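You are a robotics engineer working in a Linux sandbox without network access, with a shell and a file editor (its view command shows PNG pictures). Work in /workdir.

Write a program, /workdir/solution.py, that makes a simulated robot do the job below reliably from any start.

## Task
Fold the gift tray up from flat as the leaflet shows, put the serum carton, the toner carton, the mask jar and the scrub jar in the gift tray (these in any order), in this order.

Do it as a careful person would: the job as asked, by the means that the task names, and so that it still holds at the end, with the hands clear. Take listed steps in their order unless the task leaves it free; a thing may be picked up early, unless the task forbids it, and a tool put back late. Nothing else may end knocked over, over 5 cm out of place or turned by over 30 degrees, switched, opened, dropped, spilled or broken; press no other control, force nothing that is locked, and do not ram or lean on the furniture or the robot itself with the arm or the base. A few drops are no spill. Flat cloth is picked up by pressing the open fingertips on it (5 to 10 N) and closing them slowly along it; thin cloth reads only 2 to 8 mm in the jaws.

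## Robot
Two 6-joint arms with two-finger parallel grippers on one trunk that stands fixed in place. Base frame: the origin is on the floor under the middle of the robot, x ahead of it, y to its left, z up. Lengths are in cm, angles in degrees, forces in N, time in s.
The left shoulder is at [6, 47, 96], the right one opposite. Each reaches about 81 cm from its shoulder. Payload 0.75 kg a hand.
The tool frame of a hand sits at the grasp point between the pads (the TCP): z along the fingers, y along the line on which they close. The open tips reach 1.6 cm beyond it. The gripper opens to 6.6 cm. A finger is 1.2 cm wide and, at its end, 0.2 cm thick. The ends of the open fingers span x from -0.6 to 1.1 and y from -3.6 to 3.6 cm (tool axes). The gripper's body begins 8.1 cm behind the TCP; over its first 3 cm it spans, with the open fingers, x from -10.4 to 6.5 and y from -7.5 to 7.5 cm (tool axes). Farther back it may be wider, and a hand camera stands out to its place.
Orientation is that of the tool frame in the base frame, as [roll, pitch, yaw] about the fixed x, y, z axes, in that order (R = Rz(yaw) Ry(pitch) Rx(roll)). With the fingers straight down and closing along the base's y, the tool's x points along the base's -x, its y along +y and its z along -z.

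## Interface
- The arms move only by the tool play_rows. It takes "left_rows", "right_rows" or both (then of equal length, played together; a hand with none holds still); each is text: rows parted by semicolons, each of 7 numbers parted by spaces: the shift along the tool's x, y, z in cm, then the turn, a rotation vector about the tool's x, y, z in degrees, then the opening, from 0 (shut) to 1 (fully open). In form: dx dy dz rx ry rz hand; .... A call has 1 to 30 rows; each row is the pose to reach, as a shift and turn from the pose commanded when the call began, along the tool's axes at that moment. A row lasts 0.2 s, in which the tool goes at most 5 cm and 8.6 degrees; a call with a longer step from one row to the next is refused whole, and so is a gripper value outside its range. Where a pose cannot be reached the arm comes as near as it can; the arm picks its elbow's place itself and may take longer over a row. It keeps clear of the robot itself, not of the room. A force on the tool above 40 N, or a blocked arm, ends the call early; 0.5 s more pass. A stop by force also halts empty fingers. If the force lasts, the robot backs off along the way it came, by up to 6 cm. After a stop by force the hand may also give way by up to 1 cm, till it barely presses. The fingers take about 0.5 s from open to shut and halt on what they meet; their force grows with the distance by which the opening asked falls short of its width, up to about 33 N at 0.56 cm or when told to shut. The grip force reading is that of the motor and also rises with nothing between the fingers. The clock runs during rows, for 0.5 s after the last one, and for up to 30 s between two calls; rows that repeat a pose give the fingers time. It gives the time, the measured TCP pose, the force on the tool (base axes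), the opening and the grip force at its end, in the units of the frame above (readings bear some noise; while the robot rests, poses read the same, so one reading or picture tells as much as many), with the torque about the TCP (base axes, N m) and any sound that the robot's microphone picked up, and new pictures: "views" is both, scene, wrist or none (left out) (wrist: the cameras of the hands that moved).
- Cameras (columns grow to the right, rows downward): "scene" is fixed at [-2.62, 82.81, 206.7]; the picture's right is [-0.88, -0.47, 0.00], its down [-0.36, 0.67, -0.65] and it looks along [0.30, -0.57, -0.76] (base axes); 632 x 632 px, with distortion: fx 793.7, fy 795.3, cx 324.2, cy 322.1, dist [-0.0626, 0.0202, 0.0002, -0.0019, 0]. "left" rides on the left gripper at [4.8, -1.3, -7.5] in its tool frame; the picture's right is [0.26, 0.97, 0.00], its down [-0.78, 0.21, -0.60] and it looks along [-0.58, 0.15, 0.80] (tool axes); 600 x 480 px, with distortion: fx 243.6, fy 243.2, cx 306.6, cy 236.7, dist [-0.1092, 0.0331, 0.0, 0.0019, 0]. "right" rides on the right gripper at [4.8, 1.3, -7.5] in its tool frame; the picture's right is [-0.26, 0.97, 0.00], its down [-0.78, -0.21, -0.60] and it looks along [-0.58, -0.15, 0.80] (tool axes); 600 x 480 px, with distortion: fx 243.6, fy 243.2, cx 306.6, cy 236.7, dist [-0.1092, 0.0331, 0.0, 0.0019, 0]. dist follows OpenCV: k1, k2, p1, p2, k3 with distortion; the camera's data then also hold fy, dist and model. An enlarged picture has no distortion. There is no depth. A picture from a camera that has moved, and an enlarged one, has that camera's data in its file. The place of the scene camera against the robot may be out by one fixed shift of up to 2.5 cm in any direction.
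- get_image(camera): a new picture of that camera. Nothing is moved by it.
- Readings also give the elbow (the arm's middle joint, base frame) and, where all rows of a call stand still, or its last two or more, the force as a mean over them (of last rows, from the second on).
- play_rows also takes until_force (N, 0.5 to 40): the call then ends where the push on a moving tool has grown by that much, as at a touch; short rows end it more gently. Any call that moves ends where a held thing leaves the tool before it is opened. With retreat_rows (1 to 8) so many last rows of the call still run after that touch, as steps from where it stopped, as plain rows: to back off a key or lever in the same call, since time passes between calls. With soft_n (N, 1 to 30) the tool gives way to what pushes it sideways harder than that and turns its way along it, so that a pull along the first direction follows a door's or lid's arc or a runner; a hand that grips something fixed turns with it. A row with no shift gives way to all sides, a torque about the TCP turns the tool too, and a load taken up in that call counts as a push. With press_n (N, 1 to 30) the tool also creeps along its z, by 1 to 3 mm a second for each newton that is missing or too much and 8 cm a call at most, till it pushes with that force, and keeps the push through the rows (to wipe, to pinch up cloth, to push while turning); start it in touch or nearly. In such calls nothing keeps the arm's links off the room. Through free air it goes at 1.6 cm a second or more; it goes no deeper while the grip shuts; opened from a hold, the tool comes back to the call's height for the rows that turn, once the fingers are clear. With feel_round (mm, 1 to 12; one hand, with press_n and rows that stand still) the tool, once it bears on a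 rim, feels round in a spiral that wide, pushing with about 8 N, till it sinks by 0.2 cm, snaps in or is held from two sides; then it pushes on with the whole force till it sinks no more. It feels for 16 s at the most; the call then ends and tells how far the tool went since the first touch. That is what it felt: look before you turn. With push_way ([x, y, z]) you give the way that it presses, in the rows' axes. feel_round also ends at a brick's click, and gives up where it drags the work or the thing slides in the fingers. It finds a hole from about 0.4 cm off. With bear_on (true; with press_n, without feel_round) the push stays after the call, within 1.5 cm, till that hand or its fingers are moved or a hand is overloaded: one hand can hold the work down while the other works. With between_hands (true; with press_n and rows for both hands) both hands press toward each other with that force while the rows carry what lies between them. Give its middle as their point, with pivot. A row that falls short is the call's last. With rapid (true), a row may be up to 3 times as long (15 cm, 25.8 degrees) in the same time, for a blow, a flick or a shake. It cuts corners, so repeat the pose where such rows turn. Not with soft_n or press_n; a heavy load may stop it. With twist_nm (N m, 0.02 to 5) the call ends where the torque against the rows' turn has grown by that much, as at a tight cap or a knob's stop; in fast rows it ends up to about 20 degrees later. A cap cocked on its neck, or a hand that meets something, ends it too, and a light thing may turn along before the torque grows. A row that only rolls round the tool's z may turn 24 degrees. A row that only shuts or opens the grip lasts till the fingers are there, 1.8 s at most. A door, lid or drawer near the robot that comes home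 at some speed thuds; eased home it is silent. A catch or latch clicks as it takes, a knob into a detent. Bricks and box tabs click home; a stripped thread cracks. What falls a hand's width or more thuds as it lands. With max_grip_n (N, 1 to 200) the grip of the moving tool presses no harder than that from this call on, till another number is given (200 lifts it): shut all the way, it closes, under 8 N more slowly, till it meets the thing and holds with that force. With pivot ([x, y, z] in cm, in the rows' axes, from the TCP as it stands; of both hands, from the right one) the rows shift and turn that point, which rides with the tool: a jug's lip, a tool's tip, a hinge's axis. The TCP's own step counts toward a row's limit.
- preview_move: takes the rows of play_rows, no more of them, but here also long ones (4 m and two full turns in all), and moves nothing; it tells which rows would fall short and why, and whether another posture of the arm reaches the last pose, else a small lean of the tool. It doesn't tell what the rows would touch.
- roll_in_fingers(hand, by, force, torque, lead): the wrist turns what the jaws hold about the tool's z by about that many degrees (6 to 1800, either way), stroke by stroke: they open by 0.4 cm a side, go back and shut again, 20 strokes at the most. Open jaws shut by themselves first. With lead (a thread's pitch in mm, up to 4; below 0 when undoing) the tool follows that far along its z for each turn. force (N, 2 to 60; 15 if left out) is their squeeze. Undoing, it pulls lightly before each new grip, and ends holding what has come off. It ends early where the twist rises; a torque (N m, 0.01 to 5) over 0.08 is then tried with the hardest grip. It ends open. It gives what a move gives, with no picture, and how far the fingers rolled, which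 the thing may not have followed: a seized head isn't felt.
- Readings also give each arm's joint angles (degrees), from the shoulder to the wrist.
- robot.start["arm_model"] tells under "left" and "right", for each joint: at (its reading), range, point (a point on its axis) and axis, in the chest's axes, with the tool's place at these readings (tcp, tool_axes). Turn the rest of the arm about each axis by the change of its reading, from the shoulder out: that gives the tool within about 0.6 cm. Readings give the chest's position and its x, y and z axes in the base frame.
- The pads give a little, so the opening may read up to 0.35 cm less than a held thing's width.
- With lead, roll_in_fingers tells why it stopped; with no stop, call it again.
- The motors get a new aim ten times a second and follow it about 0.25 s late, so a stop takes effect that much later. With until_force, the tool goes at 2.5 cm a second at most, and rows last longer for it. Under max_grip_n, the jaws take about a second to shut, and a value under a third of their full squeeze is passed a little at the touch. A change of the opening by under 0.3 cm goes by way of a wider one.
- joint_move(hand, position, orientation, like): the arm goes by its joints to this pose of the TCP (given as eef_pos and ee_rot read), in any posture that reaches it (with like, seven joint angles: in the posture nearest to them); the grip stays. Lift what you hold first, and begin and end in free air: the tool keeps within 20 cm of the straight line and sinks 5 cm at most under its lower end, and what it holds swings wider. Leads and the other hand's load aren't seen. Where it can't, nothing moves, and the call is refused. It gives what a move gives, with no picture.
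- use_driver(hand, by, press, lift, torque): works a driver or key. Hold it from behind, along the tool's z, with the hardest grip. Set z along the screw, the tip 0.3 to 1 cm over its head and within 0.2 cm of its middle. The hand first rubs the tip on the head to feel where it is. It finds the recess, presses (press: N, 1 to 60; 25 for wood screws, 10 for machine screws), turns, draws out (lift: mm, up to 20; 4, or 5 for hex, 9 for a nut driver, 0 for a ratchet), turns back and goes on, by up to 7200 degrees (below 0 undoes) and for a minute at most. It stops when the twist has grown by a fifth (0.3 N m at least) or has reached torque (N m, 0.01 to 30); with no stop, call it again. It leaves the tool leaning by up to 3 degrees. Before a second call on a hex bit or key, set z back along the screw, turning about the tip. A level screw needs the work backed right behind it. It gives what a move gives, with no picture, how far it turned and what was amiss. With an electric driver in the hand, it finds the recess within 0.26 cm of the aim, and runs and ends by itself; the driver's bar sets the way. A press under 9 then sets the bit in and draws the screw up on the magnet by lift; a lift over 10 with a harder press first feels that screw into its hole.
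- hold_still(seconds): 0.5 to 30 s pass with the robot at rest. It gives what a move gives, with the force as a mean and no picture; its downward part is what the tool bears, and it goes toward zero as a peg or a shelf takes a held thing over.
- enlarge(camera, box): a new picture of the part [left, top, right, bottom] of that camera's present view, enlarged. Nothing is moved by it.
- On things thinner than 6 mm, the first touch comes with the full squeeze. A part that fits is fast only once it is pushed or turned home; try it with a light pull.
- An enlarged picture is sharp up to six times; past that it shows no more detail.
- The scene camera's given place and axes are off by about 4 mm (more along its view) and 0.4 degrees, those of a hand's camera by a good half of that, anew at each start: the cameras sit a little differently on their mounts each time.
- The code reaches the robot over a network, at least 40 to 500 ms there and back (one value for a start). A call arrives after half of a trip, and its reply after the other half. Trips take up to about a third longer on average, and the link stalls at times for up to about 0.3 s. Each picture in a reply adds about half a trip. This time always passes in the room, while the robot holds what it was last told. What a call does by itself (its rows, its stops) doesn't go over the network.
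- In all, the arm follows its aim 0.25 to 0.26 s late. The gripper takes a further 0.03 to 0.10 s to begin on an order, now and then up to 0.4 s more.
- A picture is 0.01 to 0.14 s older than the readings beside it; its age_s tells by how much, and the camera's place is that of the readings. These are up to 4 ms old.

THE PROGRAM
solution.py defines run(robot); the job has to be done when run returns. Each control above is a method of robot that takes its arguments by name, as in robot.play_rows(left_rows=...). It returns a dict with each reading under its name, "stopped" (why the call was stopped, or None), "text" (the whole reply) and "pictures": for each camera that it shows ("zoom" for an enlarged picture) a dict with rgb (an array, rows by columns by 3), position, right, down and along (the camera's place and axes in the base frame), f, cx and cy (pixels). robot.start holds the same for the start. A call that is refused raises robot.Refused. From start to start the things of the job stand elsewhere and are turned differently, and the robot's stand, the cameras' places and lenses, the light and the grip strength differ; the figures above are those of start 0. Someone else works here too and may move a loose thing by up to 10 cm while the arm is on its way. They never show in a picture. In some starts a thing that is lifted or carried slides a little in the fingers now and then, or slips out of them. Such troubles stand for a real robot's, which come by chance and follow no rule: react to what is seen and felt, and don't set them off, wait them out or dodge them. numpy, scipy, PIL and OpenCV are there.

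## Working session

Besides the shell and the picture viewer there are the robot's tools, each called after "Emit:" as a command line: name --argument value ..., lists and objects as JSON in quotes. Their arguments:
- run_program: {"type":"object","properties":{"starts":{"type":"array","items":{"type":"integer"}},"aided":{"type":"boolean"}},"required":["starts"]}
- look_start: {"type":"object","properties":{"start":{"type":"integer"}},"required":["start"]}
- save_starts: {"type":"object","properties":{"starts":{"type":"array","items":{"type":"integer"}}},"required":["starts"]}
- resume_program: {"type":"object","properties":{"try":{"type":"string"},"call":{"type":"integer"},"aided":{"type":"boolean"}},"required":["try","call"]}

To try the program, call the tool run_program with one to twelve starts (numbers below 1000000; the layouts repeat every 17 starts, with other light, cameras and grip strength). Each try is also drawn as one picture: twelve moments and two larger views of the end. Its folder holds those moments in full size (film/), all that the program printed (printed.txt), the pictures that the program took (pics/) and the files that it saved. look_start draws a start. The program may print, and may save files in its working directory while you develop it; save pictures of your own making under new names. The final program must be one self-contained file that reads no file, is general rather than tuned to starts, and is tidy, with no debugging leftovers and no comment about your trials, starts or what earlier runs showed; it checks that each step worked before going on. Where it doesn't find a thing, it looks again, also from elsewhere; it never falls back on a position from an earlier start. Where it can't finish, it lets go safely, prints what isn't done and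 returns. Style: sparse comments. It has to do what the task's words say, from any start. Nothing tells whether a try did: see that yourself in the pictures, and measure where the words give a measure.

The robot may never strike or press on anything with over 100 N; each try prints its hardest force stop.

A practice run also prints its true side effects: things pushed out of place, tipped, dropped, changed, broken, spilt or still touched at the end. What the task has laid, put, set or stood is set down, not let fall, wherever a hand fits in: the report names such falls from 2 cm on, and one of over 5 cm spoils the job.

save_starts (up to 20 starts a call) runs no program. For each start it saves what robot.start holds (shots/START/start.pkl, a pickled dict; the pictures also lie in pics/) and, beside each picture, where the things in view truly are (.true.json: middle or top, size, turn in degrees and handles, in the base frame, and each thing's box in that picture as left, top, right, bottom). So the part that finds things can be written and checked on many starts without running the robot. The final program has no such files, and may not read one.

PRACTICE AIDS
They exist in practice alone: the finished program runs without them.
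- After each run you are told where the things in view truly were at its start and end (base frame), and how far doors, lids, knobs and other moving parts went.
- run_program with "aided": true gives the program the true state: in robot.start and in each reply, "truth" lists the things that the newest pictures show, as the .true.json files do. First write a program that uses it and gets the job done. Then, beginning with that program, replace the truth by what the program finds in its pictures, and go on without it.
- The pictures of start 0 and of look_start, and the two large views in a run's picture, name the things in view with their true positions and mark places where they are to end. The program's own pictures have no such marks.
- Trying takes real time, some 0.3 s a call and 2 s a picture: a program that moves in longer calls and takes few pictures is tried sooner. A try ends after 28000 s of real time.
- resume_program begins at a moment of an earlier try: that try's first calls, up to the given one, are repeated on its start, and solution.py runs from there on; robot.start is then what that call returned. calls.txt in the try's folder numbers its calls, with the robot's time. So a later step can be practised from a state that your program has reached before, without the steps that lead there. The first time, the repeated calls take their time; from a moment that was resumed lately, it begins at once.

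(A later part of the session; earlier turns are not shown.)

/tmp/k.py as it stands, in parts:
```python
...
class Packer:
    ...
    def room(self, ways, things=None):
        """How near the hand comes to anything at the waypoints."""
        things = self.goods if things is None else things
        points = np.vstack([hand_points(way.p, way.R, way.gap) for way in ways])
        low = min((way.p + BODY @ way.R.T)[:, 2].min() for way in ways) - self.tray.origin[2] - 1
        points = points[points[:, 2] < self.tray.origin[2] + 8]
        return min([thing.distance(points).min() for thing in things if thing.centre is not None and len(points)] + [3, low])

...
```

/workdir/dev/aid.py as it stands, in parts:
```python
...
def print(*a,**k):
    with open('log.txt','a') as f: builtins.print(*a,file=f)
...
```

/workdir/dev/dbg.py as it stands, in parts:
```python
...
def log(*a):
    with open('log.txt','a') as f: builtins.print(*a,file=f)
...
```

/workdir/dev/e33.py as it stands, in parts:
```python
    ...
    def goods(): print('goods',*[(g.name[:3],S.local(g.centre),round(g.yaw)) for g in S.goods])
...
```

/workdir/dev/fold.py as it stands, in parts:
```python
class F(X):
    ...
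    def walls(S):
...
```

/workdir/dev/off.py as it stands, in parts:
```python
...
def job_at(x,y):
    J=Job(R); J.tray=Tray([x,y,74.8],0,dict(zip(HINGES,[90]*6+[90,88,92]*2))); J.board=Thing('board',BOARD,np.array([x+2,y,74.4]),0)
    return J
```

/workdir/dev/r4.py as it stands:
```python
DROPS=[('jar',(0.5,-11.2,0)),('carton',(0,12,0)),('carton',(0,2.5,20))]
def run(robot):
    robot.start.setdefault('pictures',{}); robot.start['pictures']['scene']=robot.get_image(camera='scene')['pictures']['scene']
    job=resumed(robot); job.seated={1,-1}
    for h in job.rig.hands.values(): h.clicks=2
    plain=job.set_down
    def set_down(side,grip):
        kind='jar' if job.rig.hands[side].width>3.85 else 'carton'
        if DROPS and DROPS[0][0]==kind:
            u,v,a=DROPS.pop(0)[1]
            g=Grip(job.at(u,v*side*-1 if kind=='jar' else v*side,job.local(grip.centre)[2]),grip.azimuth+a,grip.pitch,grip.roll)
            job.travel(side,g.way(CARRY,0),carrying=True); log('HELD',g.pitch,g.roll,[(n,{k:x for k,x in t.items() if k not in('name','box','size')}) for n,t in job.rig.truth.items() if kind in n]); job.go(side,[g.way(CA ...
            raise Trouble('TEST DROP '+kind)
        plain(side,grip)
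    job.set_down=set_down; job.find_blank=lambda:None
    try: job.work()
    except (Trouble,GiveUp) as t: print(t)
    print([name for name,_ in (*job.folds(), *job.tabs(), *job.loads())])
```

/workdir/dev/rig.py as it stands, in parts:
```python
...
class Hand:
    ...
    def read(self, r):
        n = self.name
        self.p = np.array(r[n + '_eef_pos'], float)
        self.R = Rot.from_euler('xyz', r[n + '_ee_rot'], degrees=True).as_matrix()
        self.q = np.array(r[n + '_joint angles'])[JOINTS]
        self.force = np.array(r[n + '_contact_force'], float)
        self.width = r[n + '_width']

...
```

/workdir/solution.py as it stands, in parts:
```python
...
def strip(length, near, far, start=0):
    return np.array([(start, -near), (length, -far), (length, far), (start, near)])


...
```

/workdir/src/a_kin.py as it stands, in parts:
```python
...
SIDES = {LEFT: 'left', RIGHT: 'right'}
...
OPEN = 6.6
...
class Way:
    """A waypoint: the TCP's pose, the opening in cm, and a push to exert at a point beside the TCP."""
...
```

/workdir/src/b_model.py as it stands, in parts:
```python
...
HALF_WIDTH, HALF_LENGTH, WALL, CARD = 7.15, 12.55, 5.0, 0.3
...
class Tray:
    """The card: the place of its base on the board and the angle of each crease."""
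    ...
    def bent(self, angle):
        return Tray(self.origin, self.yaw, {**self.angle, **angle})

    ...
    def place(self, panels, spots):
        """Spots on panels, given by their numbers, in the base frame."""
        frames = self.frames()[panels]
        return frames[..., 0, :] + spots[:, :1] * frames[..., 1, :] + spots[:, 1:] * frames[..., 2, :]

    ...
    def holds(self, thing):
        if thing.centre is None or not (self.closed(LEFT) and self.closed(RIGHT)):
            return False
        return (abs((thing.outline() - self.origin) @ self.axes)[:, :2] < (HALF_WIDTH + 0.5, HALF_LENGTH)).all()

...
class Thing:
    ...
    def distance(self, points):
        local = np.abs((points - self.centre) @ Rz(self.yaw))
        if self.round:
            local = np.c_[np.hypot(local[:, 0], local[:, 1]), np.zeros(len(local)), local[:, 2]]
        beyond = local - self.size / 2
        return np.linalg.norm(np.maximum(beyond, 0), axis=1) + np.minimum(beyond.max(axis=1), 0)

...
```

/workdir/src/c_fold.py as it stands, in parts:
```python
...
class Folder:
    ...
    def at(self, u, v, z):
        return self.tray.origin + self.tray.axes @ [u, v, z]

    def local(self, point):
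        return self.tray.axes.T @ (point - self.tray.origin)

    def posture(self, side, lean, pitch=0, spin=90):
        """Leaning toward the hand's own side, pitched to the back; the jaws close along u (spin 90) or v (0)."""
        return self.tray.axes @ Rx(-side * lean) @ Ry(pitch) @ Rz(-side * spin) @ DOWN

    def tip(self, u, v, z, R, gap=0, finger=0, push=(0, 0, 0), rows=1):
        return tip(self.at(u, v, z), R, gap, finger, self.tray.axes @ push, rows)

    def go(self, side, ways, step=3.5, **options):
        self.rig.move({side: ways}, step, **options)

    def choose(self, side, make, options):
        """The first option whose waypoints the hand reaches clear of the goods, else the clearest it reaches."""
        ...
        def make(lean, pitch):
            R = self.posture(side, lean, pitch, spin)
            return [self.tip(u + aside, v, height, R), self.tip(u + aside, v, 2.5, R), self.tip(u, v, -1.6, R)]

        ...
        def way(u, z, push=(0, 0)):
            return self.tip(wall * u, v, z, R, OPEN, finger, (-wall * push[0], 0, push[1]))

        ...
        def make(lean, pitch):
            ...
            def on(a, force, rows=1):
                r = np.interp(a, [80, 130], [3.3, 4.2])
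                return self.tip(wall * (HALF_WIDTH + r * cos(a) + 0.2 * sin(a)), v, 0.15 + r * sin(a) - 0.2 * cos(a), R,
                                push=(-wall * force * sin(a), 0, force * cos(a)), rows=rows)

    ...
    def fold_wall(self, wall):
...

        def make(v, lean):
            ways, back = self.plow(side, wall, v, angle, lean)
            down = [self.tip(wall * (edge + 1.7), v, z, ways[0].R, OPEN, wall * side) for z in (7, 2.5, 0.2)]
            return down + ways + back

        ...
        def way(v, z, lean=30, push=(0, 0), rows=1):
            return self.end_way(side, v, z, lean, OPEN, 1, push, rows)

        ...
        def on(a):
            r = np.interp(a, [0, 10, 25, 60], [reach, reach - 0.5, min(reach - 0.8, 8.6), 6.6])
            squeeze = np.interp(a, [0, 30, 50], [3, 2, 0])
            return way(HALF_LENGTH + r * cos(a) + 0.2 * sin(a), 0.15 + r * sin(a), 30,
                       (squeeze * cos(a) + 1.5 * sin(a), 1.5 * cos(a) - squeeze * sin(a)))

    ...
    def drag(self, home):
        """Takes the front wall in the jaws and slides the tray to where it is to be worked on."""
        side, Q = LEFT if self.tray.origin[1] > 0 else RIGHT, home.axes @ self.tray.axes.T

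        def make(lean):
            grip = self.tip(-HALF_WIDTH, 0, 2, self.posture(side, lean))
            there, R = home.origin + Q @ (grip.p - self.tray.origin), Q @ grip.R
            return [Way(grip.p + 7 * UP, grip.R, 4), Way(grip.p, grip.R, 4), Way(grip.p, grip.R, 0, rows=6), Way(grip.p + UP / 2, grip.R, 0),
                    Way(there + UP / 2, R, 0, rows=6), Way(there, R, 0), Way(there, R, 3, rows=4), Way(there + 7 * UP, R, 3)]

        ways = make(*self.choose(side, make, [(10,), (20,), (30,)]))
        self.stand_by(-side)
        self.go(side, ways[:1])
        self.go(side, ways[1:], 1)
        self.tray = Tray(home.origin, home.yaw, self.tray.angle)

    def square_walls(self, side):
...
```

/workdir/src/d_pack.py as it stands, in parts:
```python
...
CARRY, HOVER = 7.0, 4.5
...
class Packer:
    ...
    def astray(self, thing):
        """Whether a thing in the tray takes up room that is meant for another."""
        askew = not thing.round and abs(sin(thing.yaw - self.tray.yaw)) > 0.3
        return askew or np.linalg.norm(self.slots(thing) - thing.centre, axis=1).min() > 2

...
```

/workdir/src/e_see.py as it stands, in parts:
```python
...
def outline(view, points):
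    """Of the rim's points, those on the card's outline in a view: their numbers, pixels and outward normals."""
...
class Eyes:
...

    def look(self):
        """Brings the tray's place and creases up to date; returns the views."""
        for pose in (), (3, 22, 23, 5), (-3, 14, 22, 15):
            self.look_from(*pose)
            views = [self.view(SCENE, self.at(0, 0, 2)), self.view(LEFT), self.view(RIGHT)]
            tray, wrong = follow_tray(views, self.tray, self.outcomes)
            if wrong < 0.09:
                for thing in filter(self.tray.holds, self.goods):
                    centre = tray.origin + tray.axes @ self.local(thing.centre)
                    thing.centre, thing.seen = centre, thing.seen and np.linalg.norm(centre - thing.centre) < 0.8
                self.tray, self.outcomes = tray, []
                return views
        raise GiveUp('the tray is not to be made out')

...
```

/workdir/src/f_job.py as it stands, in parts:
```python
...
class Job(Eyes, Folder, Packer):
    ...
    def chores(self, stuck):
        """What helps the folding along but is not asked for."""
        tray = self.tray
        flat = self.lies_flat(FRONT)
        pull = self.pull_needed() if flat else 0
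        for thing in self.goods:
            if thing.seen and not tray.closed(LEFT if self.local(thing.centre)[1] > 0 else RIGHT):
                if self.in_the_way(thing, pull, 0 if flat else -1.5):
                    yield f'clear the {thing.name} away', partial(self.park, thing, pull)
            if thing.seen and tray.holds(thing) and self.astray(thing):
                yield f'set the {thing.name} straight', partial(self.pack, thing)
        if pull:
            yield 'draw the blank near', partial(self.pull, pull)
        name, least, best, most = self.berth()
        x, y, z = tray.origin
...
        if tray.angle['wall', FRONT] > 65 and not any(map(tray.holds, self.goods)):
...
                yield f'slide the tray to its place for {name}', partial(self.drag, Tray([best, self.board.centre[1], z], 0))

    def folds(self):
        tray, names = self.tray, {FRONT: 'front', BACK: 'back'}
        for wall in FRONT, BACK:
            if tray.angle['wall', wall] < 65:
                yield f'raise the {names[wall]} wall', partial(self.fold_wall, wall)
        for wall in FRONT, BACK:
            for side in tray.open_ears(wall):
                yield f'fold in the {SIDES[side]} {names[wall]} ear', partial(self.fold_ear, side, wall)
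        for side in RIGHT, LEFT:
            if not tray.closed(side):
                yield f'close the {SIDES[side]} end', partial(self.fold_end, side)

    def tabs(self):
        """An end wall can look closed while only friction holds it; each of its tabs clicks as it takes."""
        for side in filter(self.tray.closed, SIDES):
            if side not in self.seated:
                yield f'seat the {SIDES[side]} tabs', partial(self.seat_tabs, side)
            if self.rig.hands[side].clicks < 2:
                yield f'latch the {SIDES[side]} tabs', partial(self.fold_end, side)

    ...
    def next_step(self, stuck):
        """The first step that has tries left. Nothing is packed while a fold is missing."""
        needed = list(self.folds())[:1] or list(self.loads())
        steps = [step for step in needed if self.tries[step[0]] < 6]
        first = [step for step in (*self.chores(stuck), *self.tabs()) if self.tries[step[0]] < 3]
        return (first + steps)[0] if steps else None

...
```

```bash
cd /workdir && python3 - <<'E'
p='src/f_job.py'; s=open(p).read()
s=s.replace("""            if thing.seen and tray.holds(thing) and self.astray(thing):
                yield f'set the {thing.name} straight', partial(self.pack, thing)
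""","")
s=s.replace("""    def folds(self):""","""    def remedies(self):
        \"\"\"What makes room again where one of the goods has come to lie awkwardly in or against the folded tray.\"\"\"
        tray = self.tray
        for thing in self.goods:
            if not thing.seen or not all(map(tray.closed, SIDES)):
                continue
            if tray.holds(thing):
                if self.astray(thing):
                    yield f'set the {thing.name} straight', partial(self.pack, thing)
            elif not thing.round and min(wall.distance(thing.outline()).min() for wall in tray.walls()) < 3:
                away = (tray.origin - thing.centre) * [1, 1, 0]
                home = Tray(tray.origin + 4.5 * away / np.linalg.norm(away), tray.yaw)
                yield f'slide the tray away from the {thing.name}', partial(self.drag, home)

    def folds(self):""")
s=s.replace("(*self.chores(stuck), *self.tabs())","(*self.chores(stuck), *self.tabs(), *self.remedies())")
open(p,'w').write(s)
p='src/e_see.py'; s=open(p).read()
s=s.replace("""                for thing in filter(self.tray.holds, self.goods):
                    centre = tray.origin + tray.axes @ self.local(thing.centre)
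                    thing.centre, thing.seen = centre, thing.seen and np.linalg.norm(centre - thing.centre) < 0.8
                self.tray, self.outcomes = tray, []
""","""                self.note_tray(tray)
                self.outcomes = []
""")
s=s.replace("""    def look(self):
""","""    def note_tray(self, tray):
        \"\"\"What lies in the tray goes along with it and, if that is far, is looked for anew.\"\"\"
        for thing in filter(self.tray.holds, self.goods):
            centre = tray.origin + tray.axes @ self.local(thing.centre)
            thing.centre, thing.seen = centre, thing.seen and np.linalg.norm(centre - thing.centre) < 0.8
        self.tray = tray

    def look(self):
""")
open(p,'w').write(s)
p='src/c_fold.py'; s=open(p).read()
s=s.replace("        self.tray = Tray(home.origin, home.yaw, self.tray.angle)\n","        self.note_tray(home.bent(self.tray.angle))\n")
s=s.replace("""        def make(lean):
            grip = self.tip(-HALF_WIDTH, 0, 2, self.posture(side, lean))""","""        def make(lean, z):
            grip = self.tip(-HALF_WIDTH, 0, z, self.posture(side, lean))""")
s=s.replace("ways = make(*self.choose(side, make, [(10,), (20,), (30,)]))","ways = make(*self.choose(side, make, [(10, 2), (20, 2), (30, 2)]))")
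open(p,'w').write(s)
E
sed -n '/def drag/,/note_tray/p' src/c_fold.py
cat > /tmp/d1.py <<'E'
exec(open('/workdir/dev/off.py').read())
J=job_at(40,2.5)
J.goods[2].centre=J.at(-2.5,0,2.3); J.goods[3].centre=J.at(3.3,0,2.3)
for other in None,7.3:
  J.goods[0].centre=None if other is None else J.at(0.4,other,2.05)
  for v in 0,4,-4,7,-7:
    for gap in 4,3:
        g=J.tip(-HALF_WIDTH,v,2,J.posture(1,10)); print(other,v,gap,round(J.room([Way(g.p,g.R,gap)]),2),end=' | ')
  print()
E
./mk3; python3 /tmp/d1.py
```

```text
    def drag(self, home):
        """Takes the front wall in the jaws and slides the tray to where it is to be worked on."""
        side, Q = LEFT if self.tray.origin[1] > 0 else RIGHT, home.axes @ self.tray.axes.T

        def make(lean, z):
            grip = self.tip(-HALF_WIDTH, 0, z, self.posture(side, lean))
            there, R = home.origin + Q @ (grip.p - self.tray.origin), Q @ grip.R
            return [Way(grip.p + 7 * UP, grip.R, 4), Way(grip.p, grip.R, 4), Way(grip.p, grip.R, 0, rows=6), Way(grip.p + UP / 2, grip.R, 0),
                    Way(there + UP / 2, R, 0, rows=6), Way(there, R, 0), Way(there, R, 3, rows=4), Way(there + 7 * UP, R, 3)]

        ways = make(*self.choose(side, make, [(10, 2), (20, 2), (30, 2)]))
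        self.stand_by(-side)
        self.go(side, ways[:1])
        self.go(side, ways[1:], 1)
        self.note_tray(home.bent(self.tray.angle))
None 0 4 -0.05 | None 0 3 0.34 | None 4 4 1.37 | None 4 3 1.65 | None -4 4 0.9 | None -4 3 1.19 | None 7 4 3 | None 7 3 3 | None -7 4 3 | None -7 3 3 | 
7.3 0 4 -0.05 | 7.3 0 3 0.34 | 7.3 4 4 0.2 | 7.3 4 3 0.52 | 7.3 -4 4 0.9 | 7.3 -4 3 1.19 | 7.3 7 4 -0.02 | 7.3 7 3 0.48 | 7.3 -7 4 3 | 7.3 -7 3 3 | 
```

```bash
cd /workdir && python3 - <<'E'
p='src/c_fold.py'; s=open(p).read()
s=s.replace("""        def make(lean, z):
            grip = self.tip(-HALF_WIDTH, 0, z, self.posture(side, lean))""","""        def make(v, lean):
            grip = self.tip(-HALF_WIDTH, v, 2, self.posture(side, lean))""")
s=s.replace("[(10, 2), (20, 2), (30, 2)]","[(v, lean) for v in (0, 4, -4, 8, -8) for lean in (10, 20, 30)]")
s=s.replace("slides the tray to where it is to be worked on.","slides the tray to another place.")
open(p,'w').write(s)
p='dev/r4.py'; s=open(p).read()
s=s.replace("DROPS=[('jar',(0.5,-11.2,0)),('carton',(0,12,0)),('carton',(0,2.5,20))]","DROPS=[('jar',(0.5,-13.3,0)),('carton',(0,12,0))]")
s=s.replace("job.go(side,[g.way(CARRY,0,3)])","job.go(side,[g.way(CARRY+5,OPEN)]); job.go(side,[g.way(CARRY+5,0,3)]); log('FELL',[(n,t['centre'],t['tilt']) for n,t in job.rig.truth.items() if kind in n])")
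open(p,'w').write(s)
E
./mkres dev/r4.py 089_start146:299
```

```text
(no output)
```

Emit:
resume_program --try "089_start146" --call 299 --aided true

```text
start 146: the program ran to its end; ended at 840 s after 195 calls; force stops 0; side effects: none; picture: runs/092_start146/film.png
truly, at the start (base frame, cm): gift tray middle [39.9, 2.4, 74.9], turned -91.0 degrees; serum carton middle [32.2, 40.6, 76.3], turned -22.0 degrees; gift tray inside top [40.3, 2.4, 75.1], turned -91.0 degrees; toner carton middle [57.2, -19.3, 76.5], turned 108.0 degrees; mask jar middle [49.6, 43.4, 76.0], turned 176.0 degrees; scrub jar middle [57.8, -2.9, 76.8], turned -123.0 degrees; gift tray front wall middle [30.2, 2.6, 74.9], turned to -0.0 degrees (shut 90.0, open 0.0); gift tray right outer wall middle [39.6, -12.8, 74.9], turned to 0.0 degrees (shut 90.0, open 0.0); gift tray right front ear middle [30.0, -12.8, 74.9], turned to 0.0 degrees (shut 90.0, open 0.0); blue work board middle [41.9, 2.3, 74.4], turned -91.0 degrees; gift tray right wall top middle [39.6, -15.7, 74.9], turned to -0.0 degrees (shut 90.0, open 0.0); gift tray left inner wall middle [40.4, 23.2, 74.9], turned to -0.0 degrees (shut 90.0, open 0.0); gift tray right inner wall middle [39.5, -18.5, 74.9], turned to -0.0 degrees (shut 90.0, open 0.0); gift tray left wall top middle [40.3, 20.4, 74.9], turned to -0.0 degrees (shut 90.0, open 0.0); gift tray back wall middle [49.7, 2.2, 74.9], turned to -0.0 degrees (shut 90.0, open 0.0); gift tray right back ear middle [49.2, -13.2, 74.9], turned to 0.0 degrees (shut 90.0, open 0.0)
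truly, at the end (base frame, cm): gift tray middle [39.6, 6.4, 74.9], turned -90.0 degrees; serum carton middle [40.2, 14.0, 76.8], turned -2.0 degrees; gift tray inside top [40.0, 6.4, 75.1], turned -90.0 degrees; toner carton middle [40.1, -1.2, 76.8], turned -1.0 degrees; mask jar middle [37.2, 6.8, 77.1], turned 175.0 degrees; scrub jar middle [44.2, 6.9, 77.3], turned -144.0 degrees; gift tray right wall top middle [39.5, -5.9, 80.1], turned to 82.6 degrees (shut 90.0, open 0.0); gift tray left wall top middle [39.7, 18.6, 80.0], turned to 92.9 degrees (shut 90.0, open 0.0); gift tray right outer wall middle [39.5, -6.2, 77.5], turned to 89.5 degrees (shut 90.0, open 0.0); gift tray right inner wall middle [39.5, -5.5, 77.6], turned to 96.5 degrees (shut 90.0, open 0.0); gift tray left outer wall middle [39.7, 19.0, 77.5], turned to 89.5 degrees (shut 90.0, open 0.0); gift tray left inner wall middle [39.7, 18.3, 77.5], turned to 86.3 degrees (shut 90.0, open 0.0); gift tray right front ear middle [35.5, -5.9, 77.4], turned to 89.6 degrees (shut 90.0, open 0.0); gift tray left front ear middle [35.7, 18.7, 77.4], turned to 89.6 degrees (shut 90.0, open 0.0); blue work board middle [42.0, 2.4, 74.4], turned -91.0 degrees; gift tray back wall middle [46.7, 6.3, 77.5], turned to 90.7 degrees (shut 90.0, open 0.0)
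truly, parts that move: gift tray front wall turns from 90 (shut) to 0 (open) degrees: -0 at the start, -0 to 90.3 on the way, 90.2 at the end; gift tray right outer wall turns from 90 (shut) to 0 (open) degrees: 0 at the start, 0 to 89.5 on the way, 89.5 at the end; gift tray right front ear turns from 90 (shut) to 0 (open) degrees: 0 at the start, 0 to 89.6 on the way, 89.6 at the end; gift tray right wall top turns from 90 (shut) to 0 (open) degrees: -0 at the start, -0 to 82.6 on the way, 82.6 at the end; gift tray left inner wall turns from 90 (shut) to 0 (open) degrees: -0 at the start, -0 to 86.3 on the way, 86.3 at the end; gift tray right inner wall turns from 90 (shut) to 0 (open) degrees: -0 at the start, -0 to 96.9 on the way, 96.5 at the end; gift tray left wall top turns from 90 (shut) to 0 (open) degrees: -0 at the start, -0 to 92.9 on the way, 92.9 at the end; gift tray back wall turns from 90 (shut) to 0 (open) degrees: -0 at the start, -0 to 90.8 on the way, 90.7 at the end
TEST DROP jar
the scrub jar is not where it was
TEST DROP carton
retried: {'put the scrub jar in the tray': 3, 'put the toner carton in the tray': 2}
[]
```

```bash
cd /workdir && grep -E "seat_tabs|STEP (seat|put|close)|click|set_down" runs/089_start146/log.txt | sed -E 's/ e\[[^]]*\] o[-0-9.]+//; s/ q5=[0-9]+//; s/ (bw|fw|lbe|lfe|rbe|rfe|low|row)=-?[0-9]+//g' | cut -c1-150 | tail -42;  grep -E "STEP|FELL|!!|SPOT|drag" runs/092_start146/log.txt | sed -E 's/ e\[[^]]*\] o[-0-9.]+//; s/ q5=[0-9]+//; s/ (bw|fw)=.* T/ T/' | cut -c1-160 | sed -n 6,60p
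```

```text
[38] set_down r [ 12.2 -27.    7.5][ 15.6 -27.    7.5] w3.47 F[ 8.  5. -3.]  T39.9,2.4,-1
[39] set_down r [ 12.1 -27.    3.6][ 15.6 -27.    3.6] w3.47 F[2. 0. 0.]  T39.9,2.4,-1
[40] set_down r [ 12.1 -27.    0.4][ 15.6 -27.    0.4] w3.47 F[ 1. -0.  1.]  T39.9,2.4,-1
[41] set_down r [ 11.6 -27.1   9.6][ 16.3 -27.1   9.6] w4.67 F[ 0. -1. -3.]  T39.9,2.4,-1
[53] set_down r [  7.2 -33.8   7.5][  3.4 -31.7   7.5] w4.28 F[ 4.  1. -3.]  T39.9,2.4,-1
[54] set_down r [  7.1 -33.8   3.6][  3.4 -31.7   3.7] w4.28 F[1. 1. 2.]  T39.9,2.4,-1
[55] set_down r [  6.9 -33.9   0.3][  3.1 -31.8   0.4] w4.28 F[-2. -0.  3.]  T39.9,2.4,-1
[56] set_down r [  7.5 -34.1   9.7][  2.9 -31.5   9.7] w5.28 F[-1. -0. -4.]  T39.9,2.4,-1
STEP close the right end 1
STEP close the right end 2
   >> heard: click, click
STEP seat the right tabs 1
[236] seat_tabs r [ -0.  -11.7   6.5] w0.01 F[1. 0. 2.] riw=95 rwt=84 T40.1,2.7,5
[237] seat_tabs r [ -0.1 -11.6   5.4] w0.01 F[ 3.  1. 22.] riw=86 rwt=93 T40.1,2.7,5
[238] seat_tabs r [ -0.  -11.8   8.9] w0.01 F[ 0.  0. -3.] riw=86 rwt=93 T40.1,2.7,5
STEP close the left end 1
STEP close the left end 2
   >> heard: click, click
STEP seat the left tabs 1
[293] seat_tabs l [-0.  11.6  6.5] w0.00 F[ 1. -0.  2.] liw=98 lwt=82 riw=86 rwt=93 T39.1,2.6,2
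[294] seat_tabs l [-0.1 11.6  5.2] w0.00 F[ 3. -2. 20.] liw=86 lwt=93 riw=86 rwt=93 T39.1,2.6,2
[295] seat_tabs l [-0.1 11.8  9. ] w0.00 F[-0.  0. -3.] liw=86 lwt=93 riw=86 rwt=93 T39.1,2.7,2
STEP put the scrub jar in the tray 1
[307] set_down r [-3.  -2.2  8.1][-3.   2.1  8.1] w4.23 F[ -7. -10.  -1.] liw=86 lwt=93 riw=86 rwt=93 T39.1,2.7,2
[308] set_down r [-3.  -2.1  4.2][-3.   2.1  4.2] w4.23 F[2. 2. 0.] liw=86 lwt=93 riw=86 rwt=93 T39.1,2.7,2
[309] set_down r [-2.9 -2.1  1.1][-2.9  2.2  1.1] w4.23 F[2. 2. 4.] liw=86 lwt=93 riw=86 rwt=93 T39.1,2.7,2
[310] set_down r [-2.9 -2.6 10.1][-2.9  2.7 10.1] w5.26 F[ 0.  1. -3.] liw=86 lwt=93 riw=86 rwt=93 T39.1,2.7,2
STEP put the mask jar in the tray 1
[322] set_down l [ 2.8 -2.1  7.9][2.8 2.2 7.9] w4.29 F[-7.  8. -0.] liw=86 lwt=93 riw=86 rwt=93 T39.1,2.7,2
[323] set_down l [ 2.8 -2.2  4.1][2.8 2.1 4.1] w4.29 F[ 1. -0.  2.] liw=86 lwt=93 riw=86 rwt=93 T39.1,2.7,2
[324] set_down l [ 2.9 -2.3  1.4][2.9 2.  1.4] w4.29 F[0. 1. 8.] liw=86 lwt=93 riw=86 rwt=93 T39.1,2.7,2
[325] set_down l [ 2.9 -2.7 10.1][ 2.9  2.6 10.1] w5.27 F[ 0.  0. -2.] liw=86 lwt=93 riw=86 rwt=93 T39.1,2.7,2
STEP put the toner carton in the tray 1
[337] set_down r [ 0.1 -9.1  7.8][ 0.1 -5.7  7.7] w3.46 F[-5. -8. -0.] liw=86 lwt=93 riw=86 rwt=93 T39.1,2.7,2
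[338] set_down r [ 0.2 -9.1  3.9][ 0.2 -5.7  3.9] w3.46 F[1. 0. 1.] liw=86 lwt=93 riw=86 rwt=93 T39.1,2.7,2
[339] set_down r [ 0.2 -9.1  0.9][ 0.2 -5.7  0.9] w3.44 F[-2. -3.  4.] liw=86 lwt=93 riw=86 rwt=93 T39.1,2.7,2
[340] set_down r [-0.1 -9.4  9.9][-0.1 -4.8  9.9] w4.66 F[-0.  0. -3.] liw=86 lwt=93 riw=86 rwt=93 T39.2,2.2,1
STEP put the serum carton in the tray 1
[352] set_down l [-0.1  5.6  7.8][-0.1  9.1  7.8] w3.53 F[-4.  6. -0.] liw=86 lwt=93 riw=86 rwt=93 T39.2,2.2,1
[353] set_down l [-0.   5.5  3.8][-0.   9.1  3.9] w3.53 F[0. 0. 2.] liw=86 lwt=93 riw=86 rwt=93 T39.2,2.2,1
[354] set_down l [0.  5.5 0.8][0.  9.  0.9] w3.53 F[ 0. -0.  2.] liw=86 lwt=93 riw=86 rwt=93 T39.2,2.2,1
[355] set_down l [-0.   4.9  9.9][-0.   9.5  9.9] w4.61 F[ 0. -1. -4.] liw=86 lwt=93 riw=86 rwt=93 T39.2,2.3,1
SPOT v serum carton n=11 [32.1 40.7 75.9] 161 s=0.98 ([32.3, 40.7, 76.2], -20.0)
STEP put the scrub jar in the tray 1
SPOT v3 scrub jar n=1 [ 44.5 -30.2  76.8] 0 s=0.91 ([44.8, -30.7, 76.8], -104.0)
FELL [('mask jar', [49.6, 43.4, 76.0], 0), ('scrub jar', [41.0, -12.7, 77.0], 89)]
!! TEST DROP jar
SPOT v5 scrub jar n=3 [ 44.1 -30.1  76.8] 0 s=0.00 ([41.0, -12.7, 77.0], -174.0)
SPOT v scrub jar n=7 [ 40.8 -12.6  76.8] 0 s=0.62 ([41.0, -12.7, 77.0], -174.0)
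SPOT v scrub jar n=11 [ 40.7 -12.5  76.8] 0 s=0.59 ([41.0, -12.7, 77.0], -174.0)
SPOT v scrub jar n=15 [ 40.7 -12.5  76.8] 0 s=0.59 ([41.0, -12.7, 77.0], -174.0)
SPOT v scrub jar n=19 [ 40.7 -12.5  76.8] 0 s=0.59 ([41.0, -12.7, 77.0], -174.0)
STEP put the scrub jar in the tray 2
SPOT v6 scrub jar n=1 [ 40.7 -14.7  76.8] 0 s=0.42 ([41.0, -12.7, 77.0], -174.0)
!! the scrub jar is not where it was
SPOT v scrub jar n=7 [ 40.8 -12.8  76.8] 0 s=0.58 ([41.0, -12.7, 77.0], -174.0)
SPOT v scrub jar n=11 [ 40.8 -12.6  76.8] 0 s=0.58 ([41.0, -12.7, 77.0], -174.0)
SPOT v scrub jar n=15 [ 40.7 -12.4  76.8] 0 s=0.56 ([41.0, -12.7, 77.0], -174.0)
SPOT v8 scrub jar n=19 [66.5 35.5 76. ] 0 s=0.06 ([41.0, -12.7, 77.0], -174.0)
SPOT v9 scrub jar n=23 [66.5 35.5 76. ] 0 s=0.06 ([41.0, -12.7, 77.0], -174.0)
STEP put the mask jar in the tray 1
SPOT v10 mask jar n=1 [49.5 43.8 76. ] 0 s=0.99 ([49.6, 43.4, 76.0], 176.0)
SPOT v mask jar n=3 [37.3  2.4 77.1] 0 s=0.96 ([37.3, 2.7, 77.1], 177.0)
SPOT v scrub jar n=7 [ 40.9 -12.5  76.8] 0 s=0.68 ([41.0, -12.7, 77.0], -174.0)
SPOT v scrub jar n=11 [ 40.8 -12.4  76.8] 0 s=0.63 ([41.0, -12.7, 77.0], -174.0)
SPOT v scrub jar n=15 [ 40.8 -12.4  76.8] 0 s=0.63 ([41.0, -12.7, 77.0], -174.0)
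STEP put the scrub jar in the tray 3
SPOT v12 scrub jar n=1 [ 41.1 -14.8  76.8] 0 s=0.45 ([41.0, -12.7, 77.0], -174.0)
SPOT v scrub jar n=3 [44.4  1.6 77.1] 0 s=0.82 ([44.6, 2.7, 77.3], 109.0)
STEP put the toner carton in the tray 1
SPOT v14 toner carton n=1 [ 53.5 -25.5  76.5] 93 s=0.74 ([53.5, -25.5, 76.5], 89.0)
FELL [('serum carton', [32.3, 40.7, 76.2], 9), ('toner carton', [40.5, -12.6, 76.5], 90)]
!! TEST DROP carton
SPOT v16 toner carton n=3 [ 53.2 -25.5  76.5] 92 s=0.00 ([40.5, -12.6, 76.5], 0.0)
SPOT v toner carton n=7 [ 40.7 -12.4  76.5] 2 s=0.73 ([40.5, -12.6, 76.5], 0.0)
STEP slide the tray away from the toner carton 1
[158] drag l [-9.4  4.1  9. ][-5.4  4.1  9. ] w4.00 F[-3.  6.  0.] T39.9,2.5,1
[160] drag l [-8.8  8.5  8.9][-5.8  8.5  8.9] w2.98 F[ 0.  0. -4.] T39.5,6.8,0
SPOT v mask jar n=3 [37.2  6.8 77.1] 0 s=1.00 ([37.2, 7.1, 77.1], 176.0)
SPOT v scrub jar n=3 [44.3  5.9 77.1] 0 s=0.80 ([44.2, 7.0, 77.3], 109.0)
STEP put the toner carton in the tray 2
SPOT v18 toner carton n=1 [ 40.4 -12.   76.5] 4 s=0.71 ([40.5, -12.6, 76.5], 0.0)
SPOT v toner carton n=3 [40.2 -1.  76.8] 0 s=0.78 ([40.2, -1.3, 76.8], -1.0)
STEP put the serum carton in the tray 1
SPOT v20 serum carton n=1 [32.6 41.3 75.8] 160 s=0.82 ([32.3, 40.7, 76.2], -20.0)
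SPOT v serum carton n=3 [40.  13.7 76.8] -2 s=0.63 ([40.2, 14.0, 76.8], -2.0)
!! []
```

```bash
cd /workdir && rm -rf dev/src_092 && cp -r src dev/src_092 && python3 - <<'E'
import re
for f in 'a_kin b_model c_fold d_pack e_see f_job'.split():
    p=f'src/{f}.py'; s=open(p).read().strip('\n')+'\n'
    if f!='a_kin': s='\n\n'+s
    open(p,'w').write(s)
E
./mk3; wc -l solution.py; python3 -m pyflakes solution.py; python3 -m pycodestyle --max-line-length=160 solution.py 2>&1 | head; grep -nE "truth|open\(|pickle|log\(|debug|TEST|start [0-9]" solution.py | grep -v np.log; grep -n "^\s*#" solution.py | cut -c1-150
python3 - <<'E'
import ast,re
s=open('/workdir/solution.py').read(); t=ast.parse(s)
names={n.name for n in ast.walk(t) if isinstance(n,(ast.FunctionDef,ast.ClassDef))}|{x.id for n in t.body if isinstance(n,ast.Assign) for x in ast.walk(n.targets[0]) if isinstance(x,ast.Name)}
print('unused:',[n for n in names if len(re.findall(r'\b'+n+r'\b',s))<2])
E
sed -n '/^class Job/,$p' solution.py | sed -n '24,62p'
```

```text
1556 solution.py
python3.13: No module named pycodestyle
68:# ---------------------------------------------------------------- arms
280:                # Card that springs out of the jaws ends the call and takes the push off both hands.
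289:# ---------------------------------------------------------------- the things
430:# ---------------------------------------------------------------- folding
504:            # Against the flat card the lowest corner of the fingertip leads, or it would ride over the edge.
526:                # Where the blank overhangs the board, the finger must not sink beside the table's edge.
685:            # The fingertip draws away from the crease as it presses, or the next crease would give instead.
736:            # Squeezed too high up, the tabs dig into the base; too far past its edge, the panel buckles upward.
742:                # A roll of the shut jaws draws the panel up and frees the tabs.
748:            # The jaws draw the panel down, by sliding along the wall or by rolling back.
835:# ---------------------------------------------------------------- moving the goods
1017:# ---------------------------------------------------------------- seeing
1019:# Tints are log R/G and log B/G, counted from those of the blue board; the third number is a tolerance.
1248:        # A stripe of the same colour has edges in one direction only.
1409:        # A white jar and a bit of white paper look alike, unless the jar was plain to see there before.
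1419:# ---------------------------------------------------------------- the job
1441:            # Ears that hang over the board's edge catch on it.
unused: ['run']

    def chores(self, stuck):
        """What helps the folding along but is not asked for."""
        tray = self.tray
        flat = self.lies_flat(FRONT)
        pull = self.pull_needed() if flat else 0
        for thing in self.goods:
            if thing.seen and not tray.closed(LEFT if self.local(thing.centre)[1] > 0 else RIGHT):
                if self.in_the_way(thing, pull, 0 if flat else -1.5):
                    yield f'clear the {thing.name} away', partial(self.park, thing, pull)
        if pull:
            yield 'draw the blank near', partial(self.pull, pull)
        name, least, best, most = self.berth()
        x, y, z = tray.origin
        off = max(abs(y - self.board.centre[1]) / 4, abs(tray.yaw) / 10, abs(x - best) / 4 * stuck)
        if tray.angle['wall', FRONT] > 65 and not any(map(tray.holds, self.goods)):
            if off > (0.4 if stuck else 1) or not least < x < most:
                yield f'slide the tray to its place for {name}', partial(self.drag, Tray([best, self.board.centre[1], z], 0))

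    def remedies(self):
        """What makes room again where one of the goods has come to lie awkwardly in or against the folded tray."""
        tray = self.tray
        for thing in self.goods:
            if not thing.seen or not all(map(tray.closed, SIDES)):
                continue
            if tray.holds(thing):
                if self.astray(thing):
                    yield f'set the {thing.name} straight', partial(self.pack, thing)
            elif not thing.round and min(wall.distance(thing.outline()).min() for wall in tray.walls()) < 3:
                away = (tray.origin - thing.centre) * [1, 1, 0]
                home = Tray(tray.origin + 4.5 * away / np.linalg.norm(away), tray.yaw)
                yield f'slide the tray away from the {thing.name}', partial(self.drag, home)

    def folds(self):
        tray, names = self.tray, {FRONT: 'front', BACK: 'back'}
        for wall in FRONT, BACK:
            if tray.angle['wall', wall] < 65:
                yield f'raise the {names[wall]} wall', partial(self.fold_wall, wall)
        for wall in FRONT, BACK:
python3.13: No module named pyflakes
```

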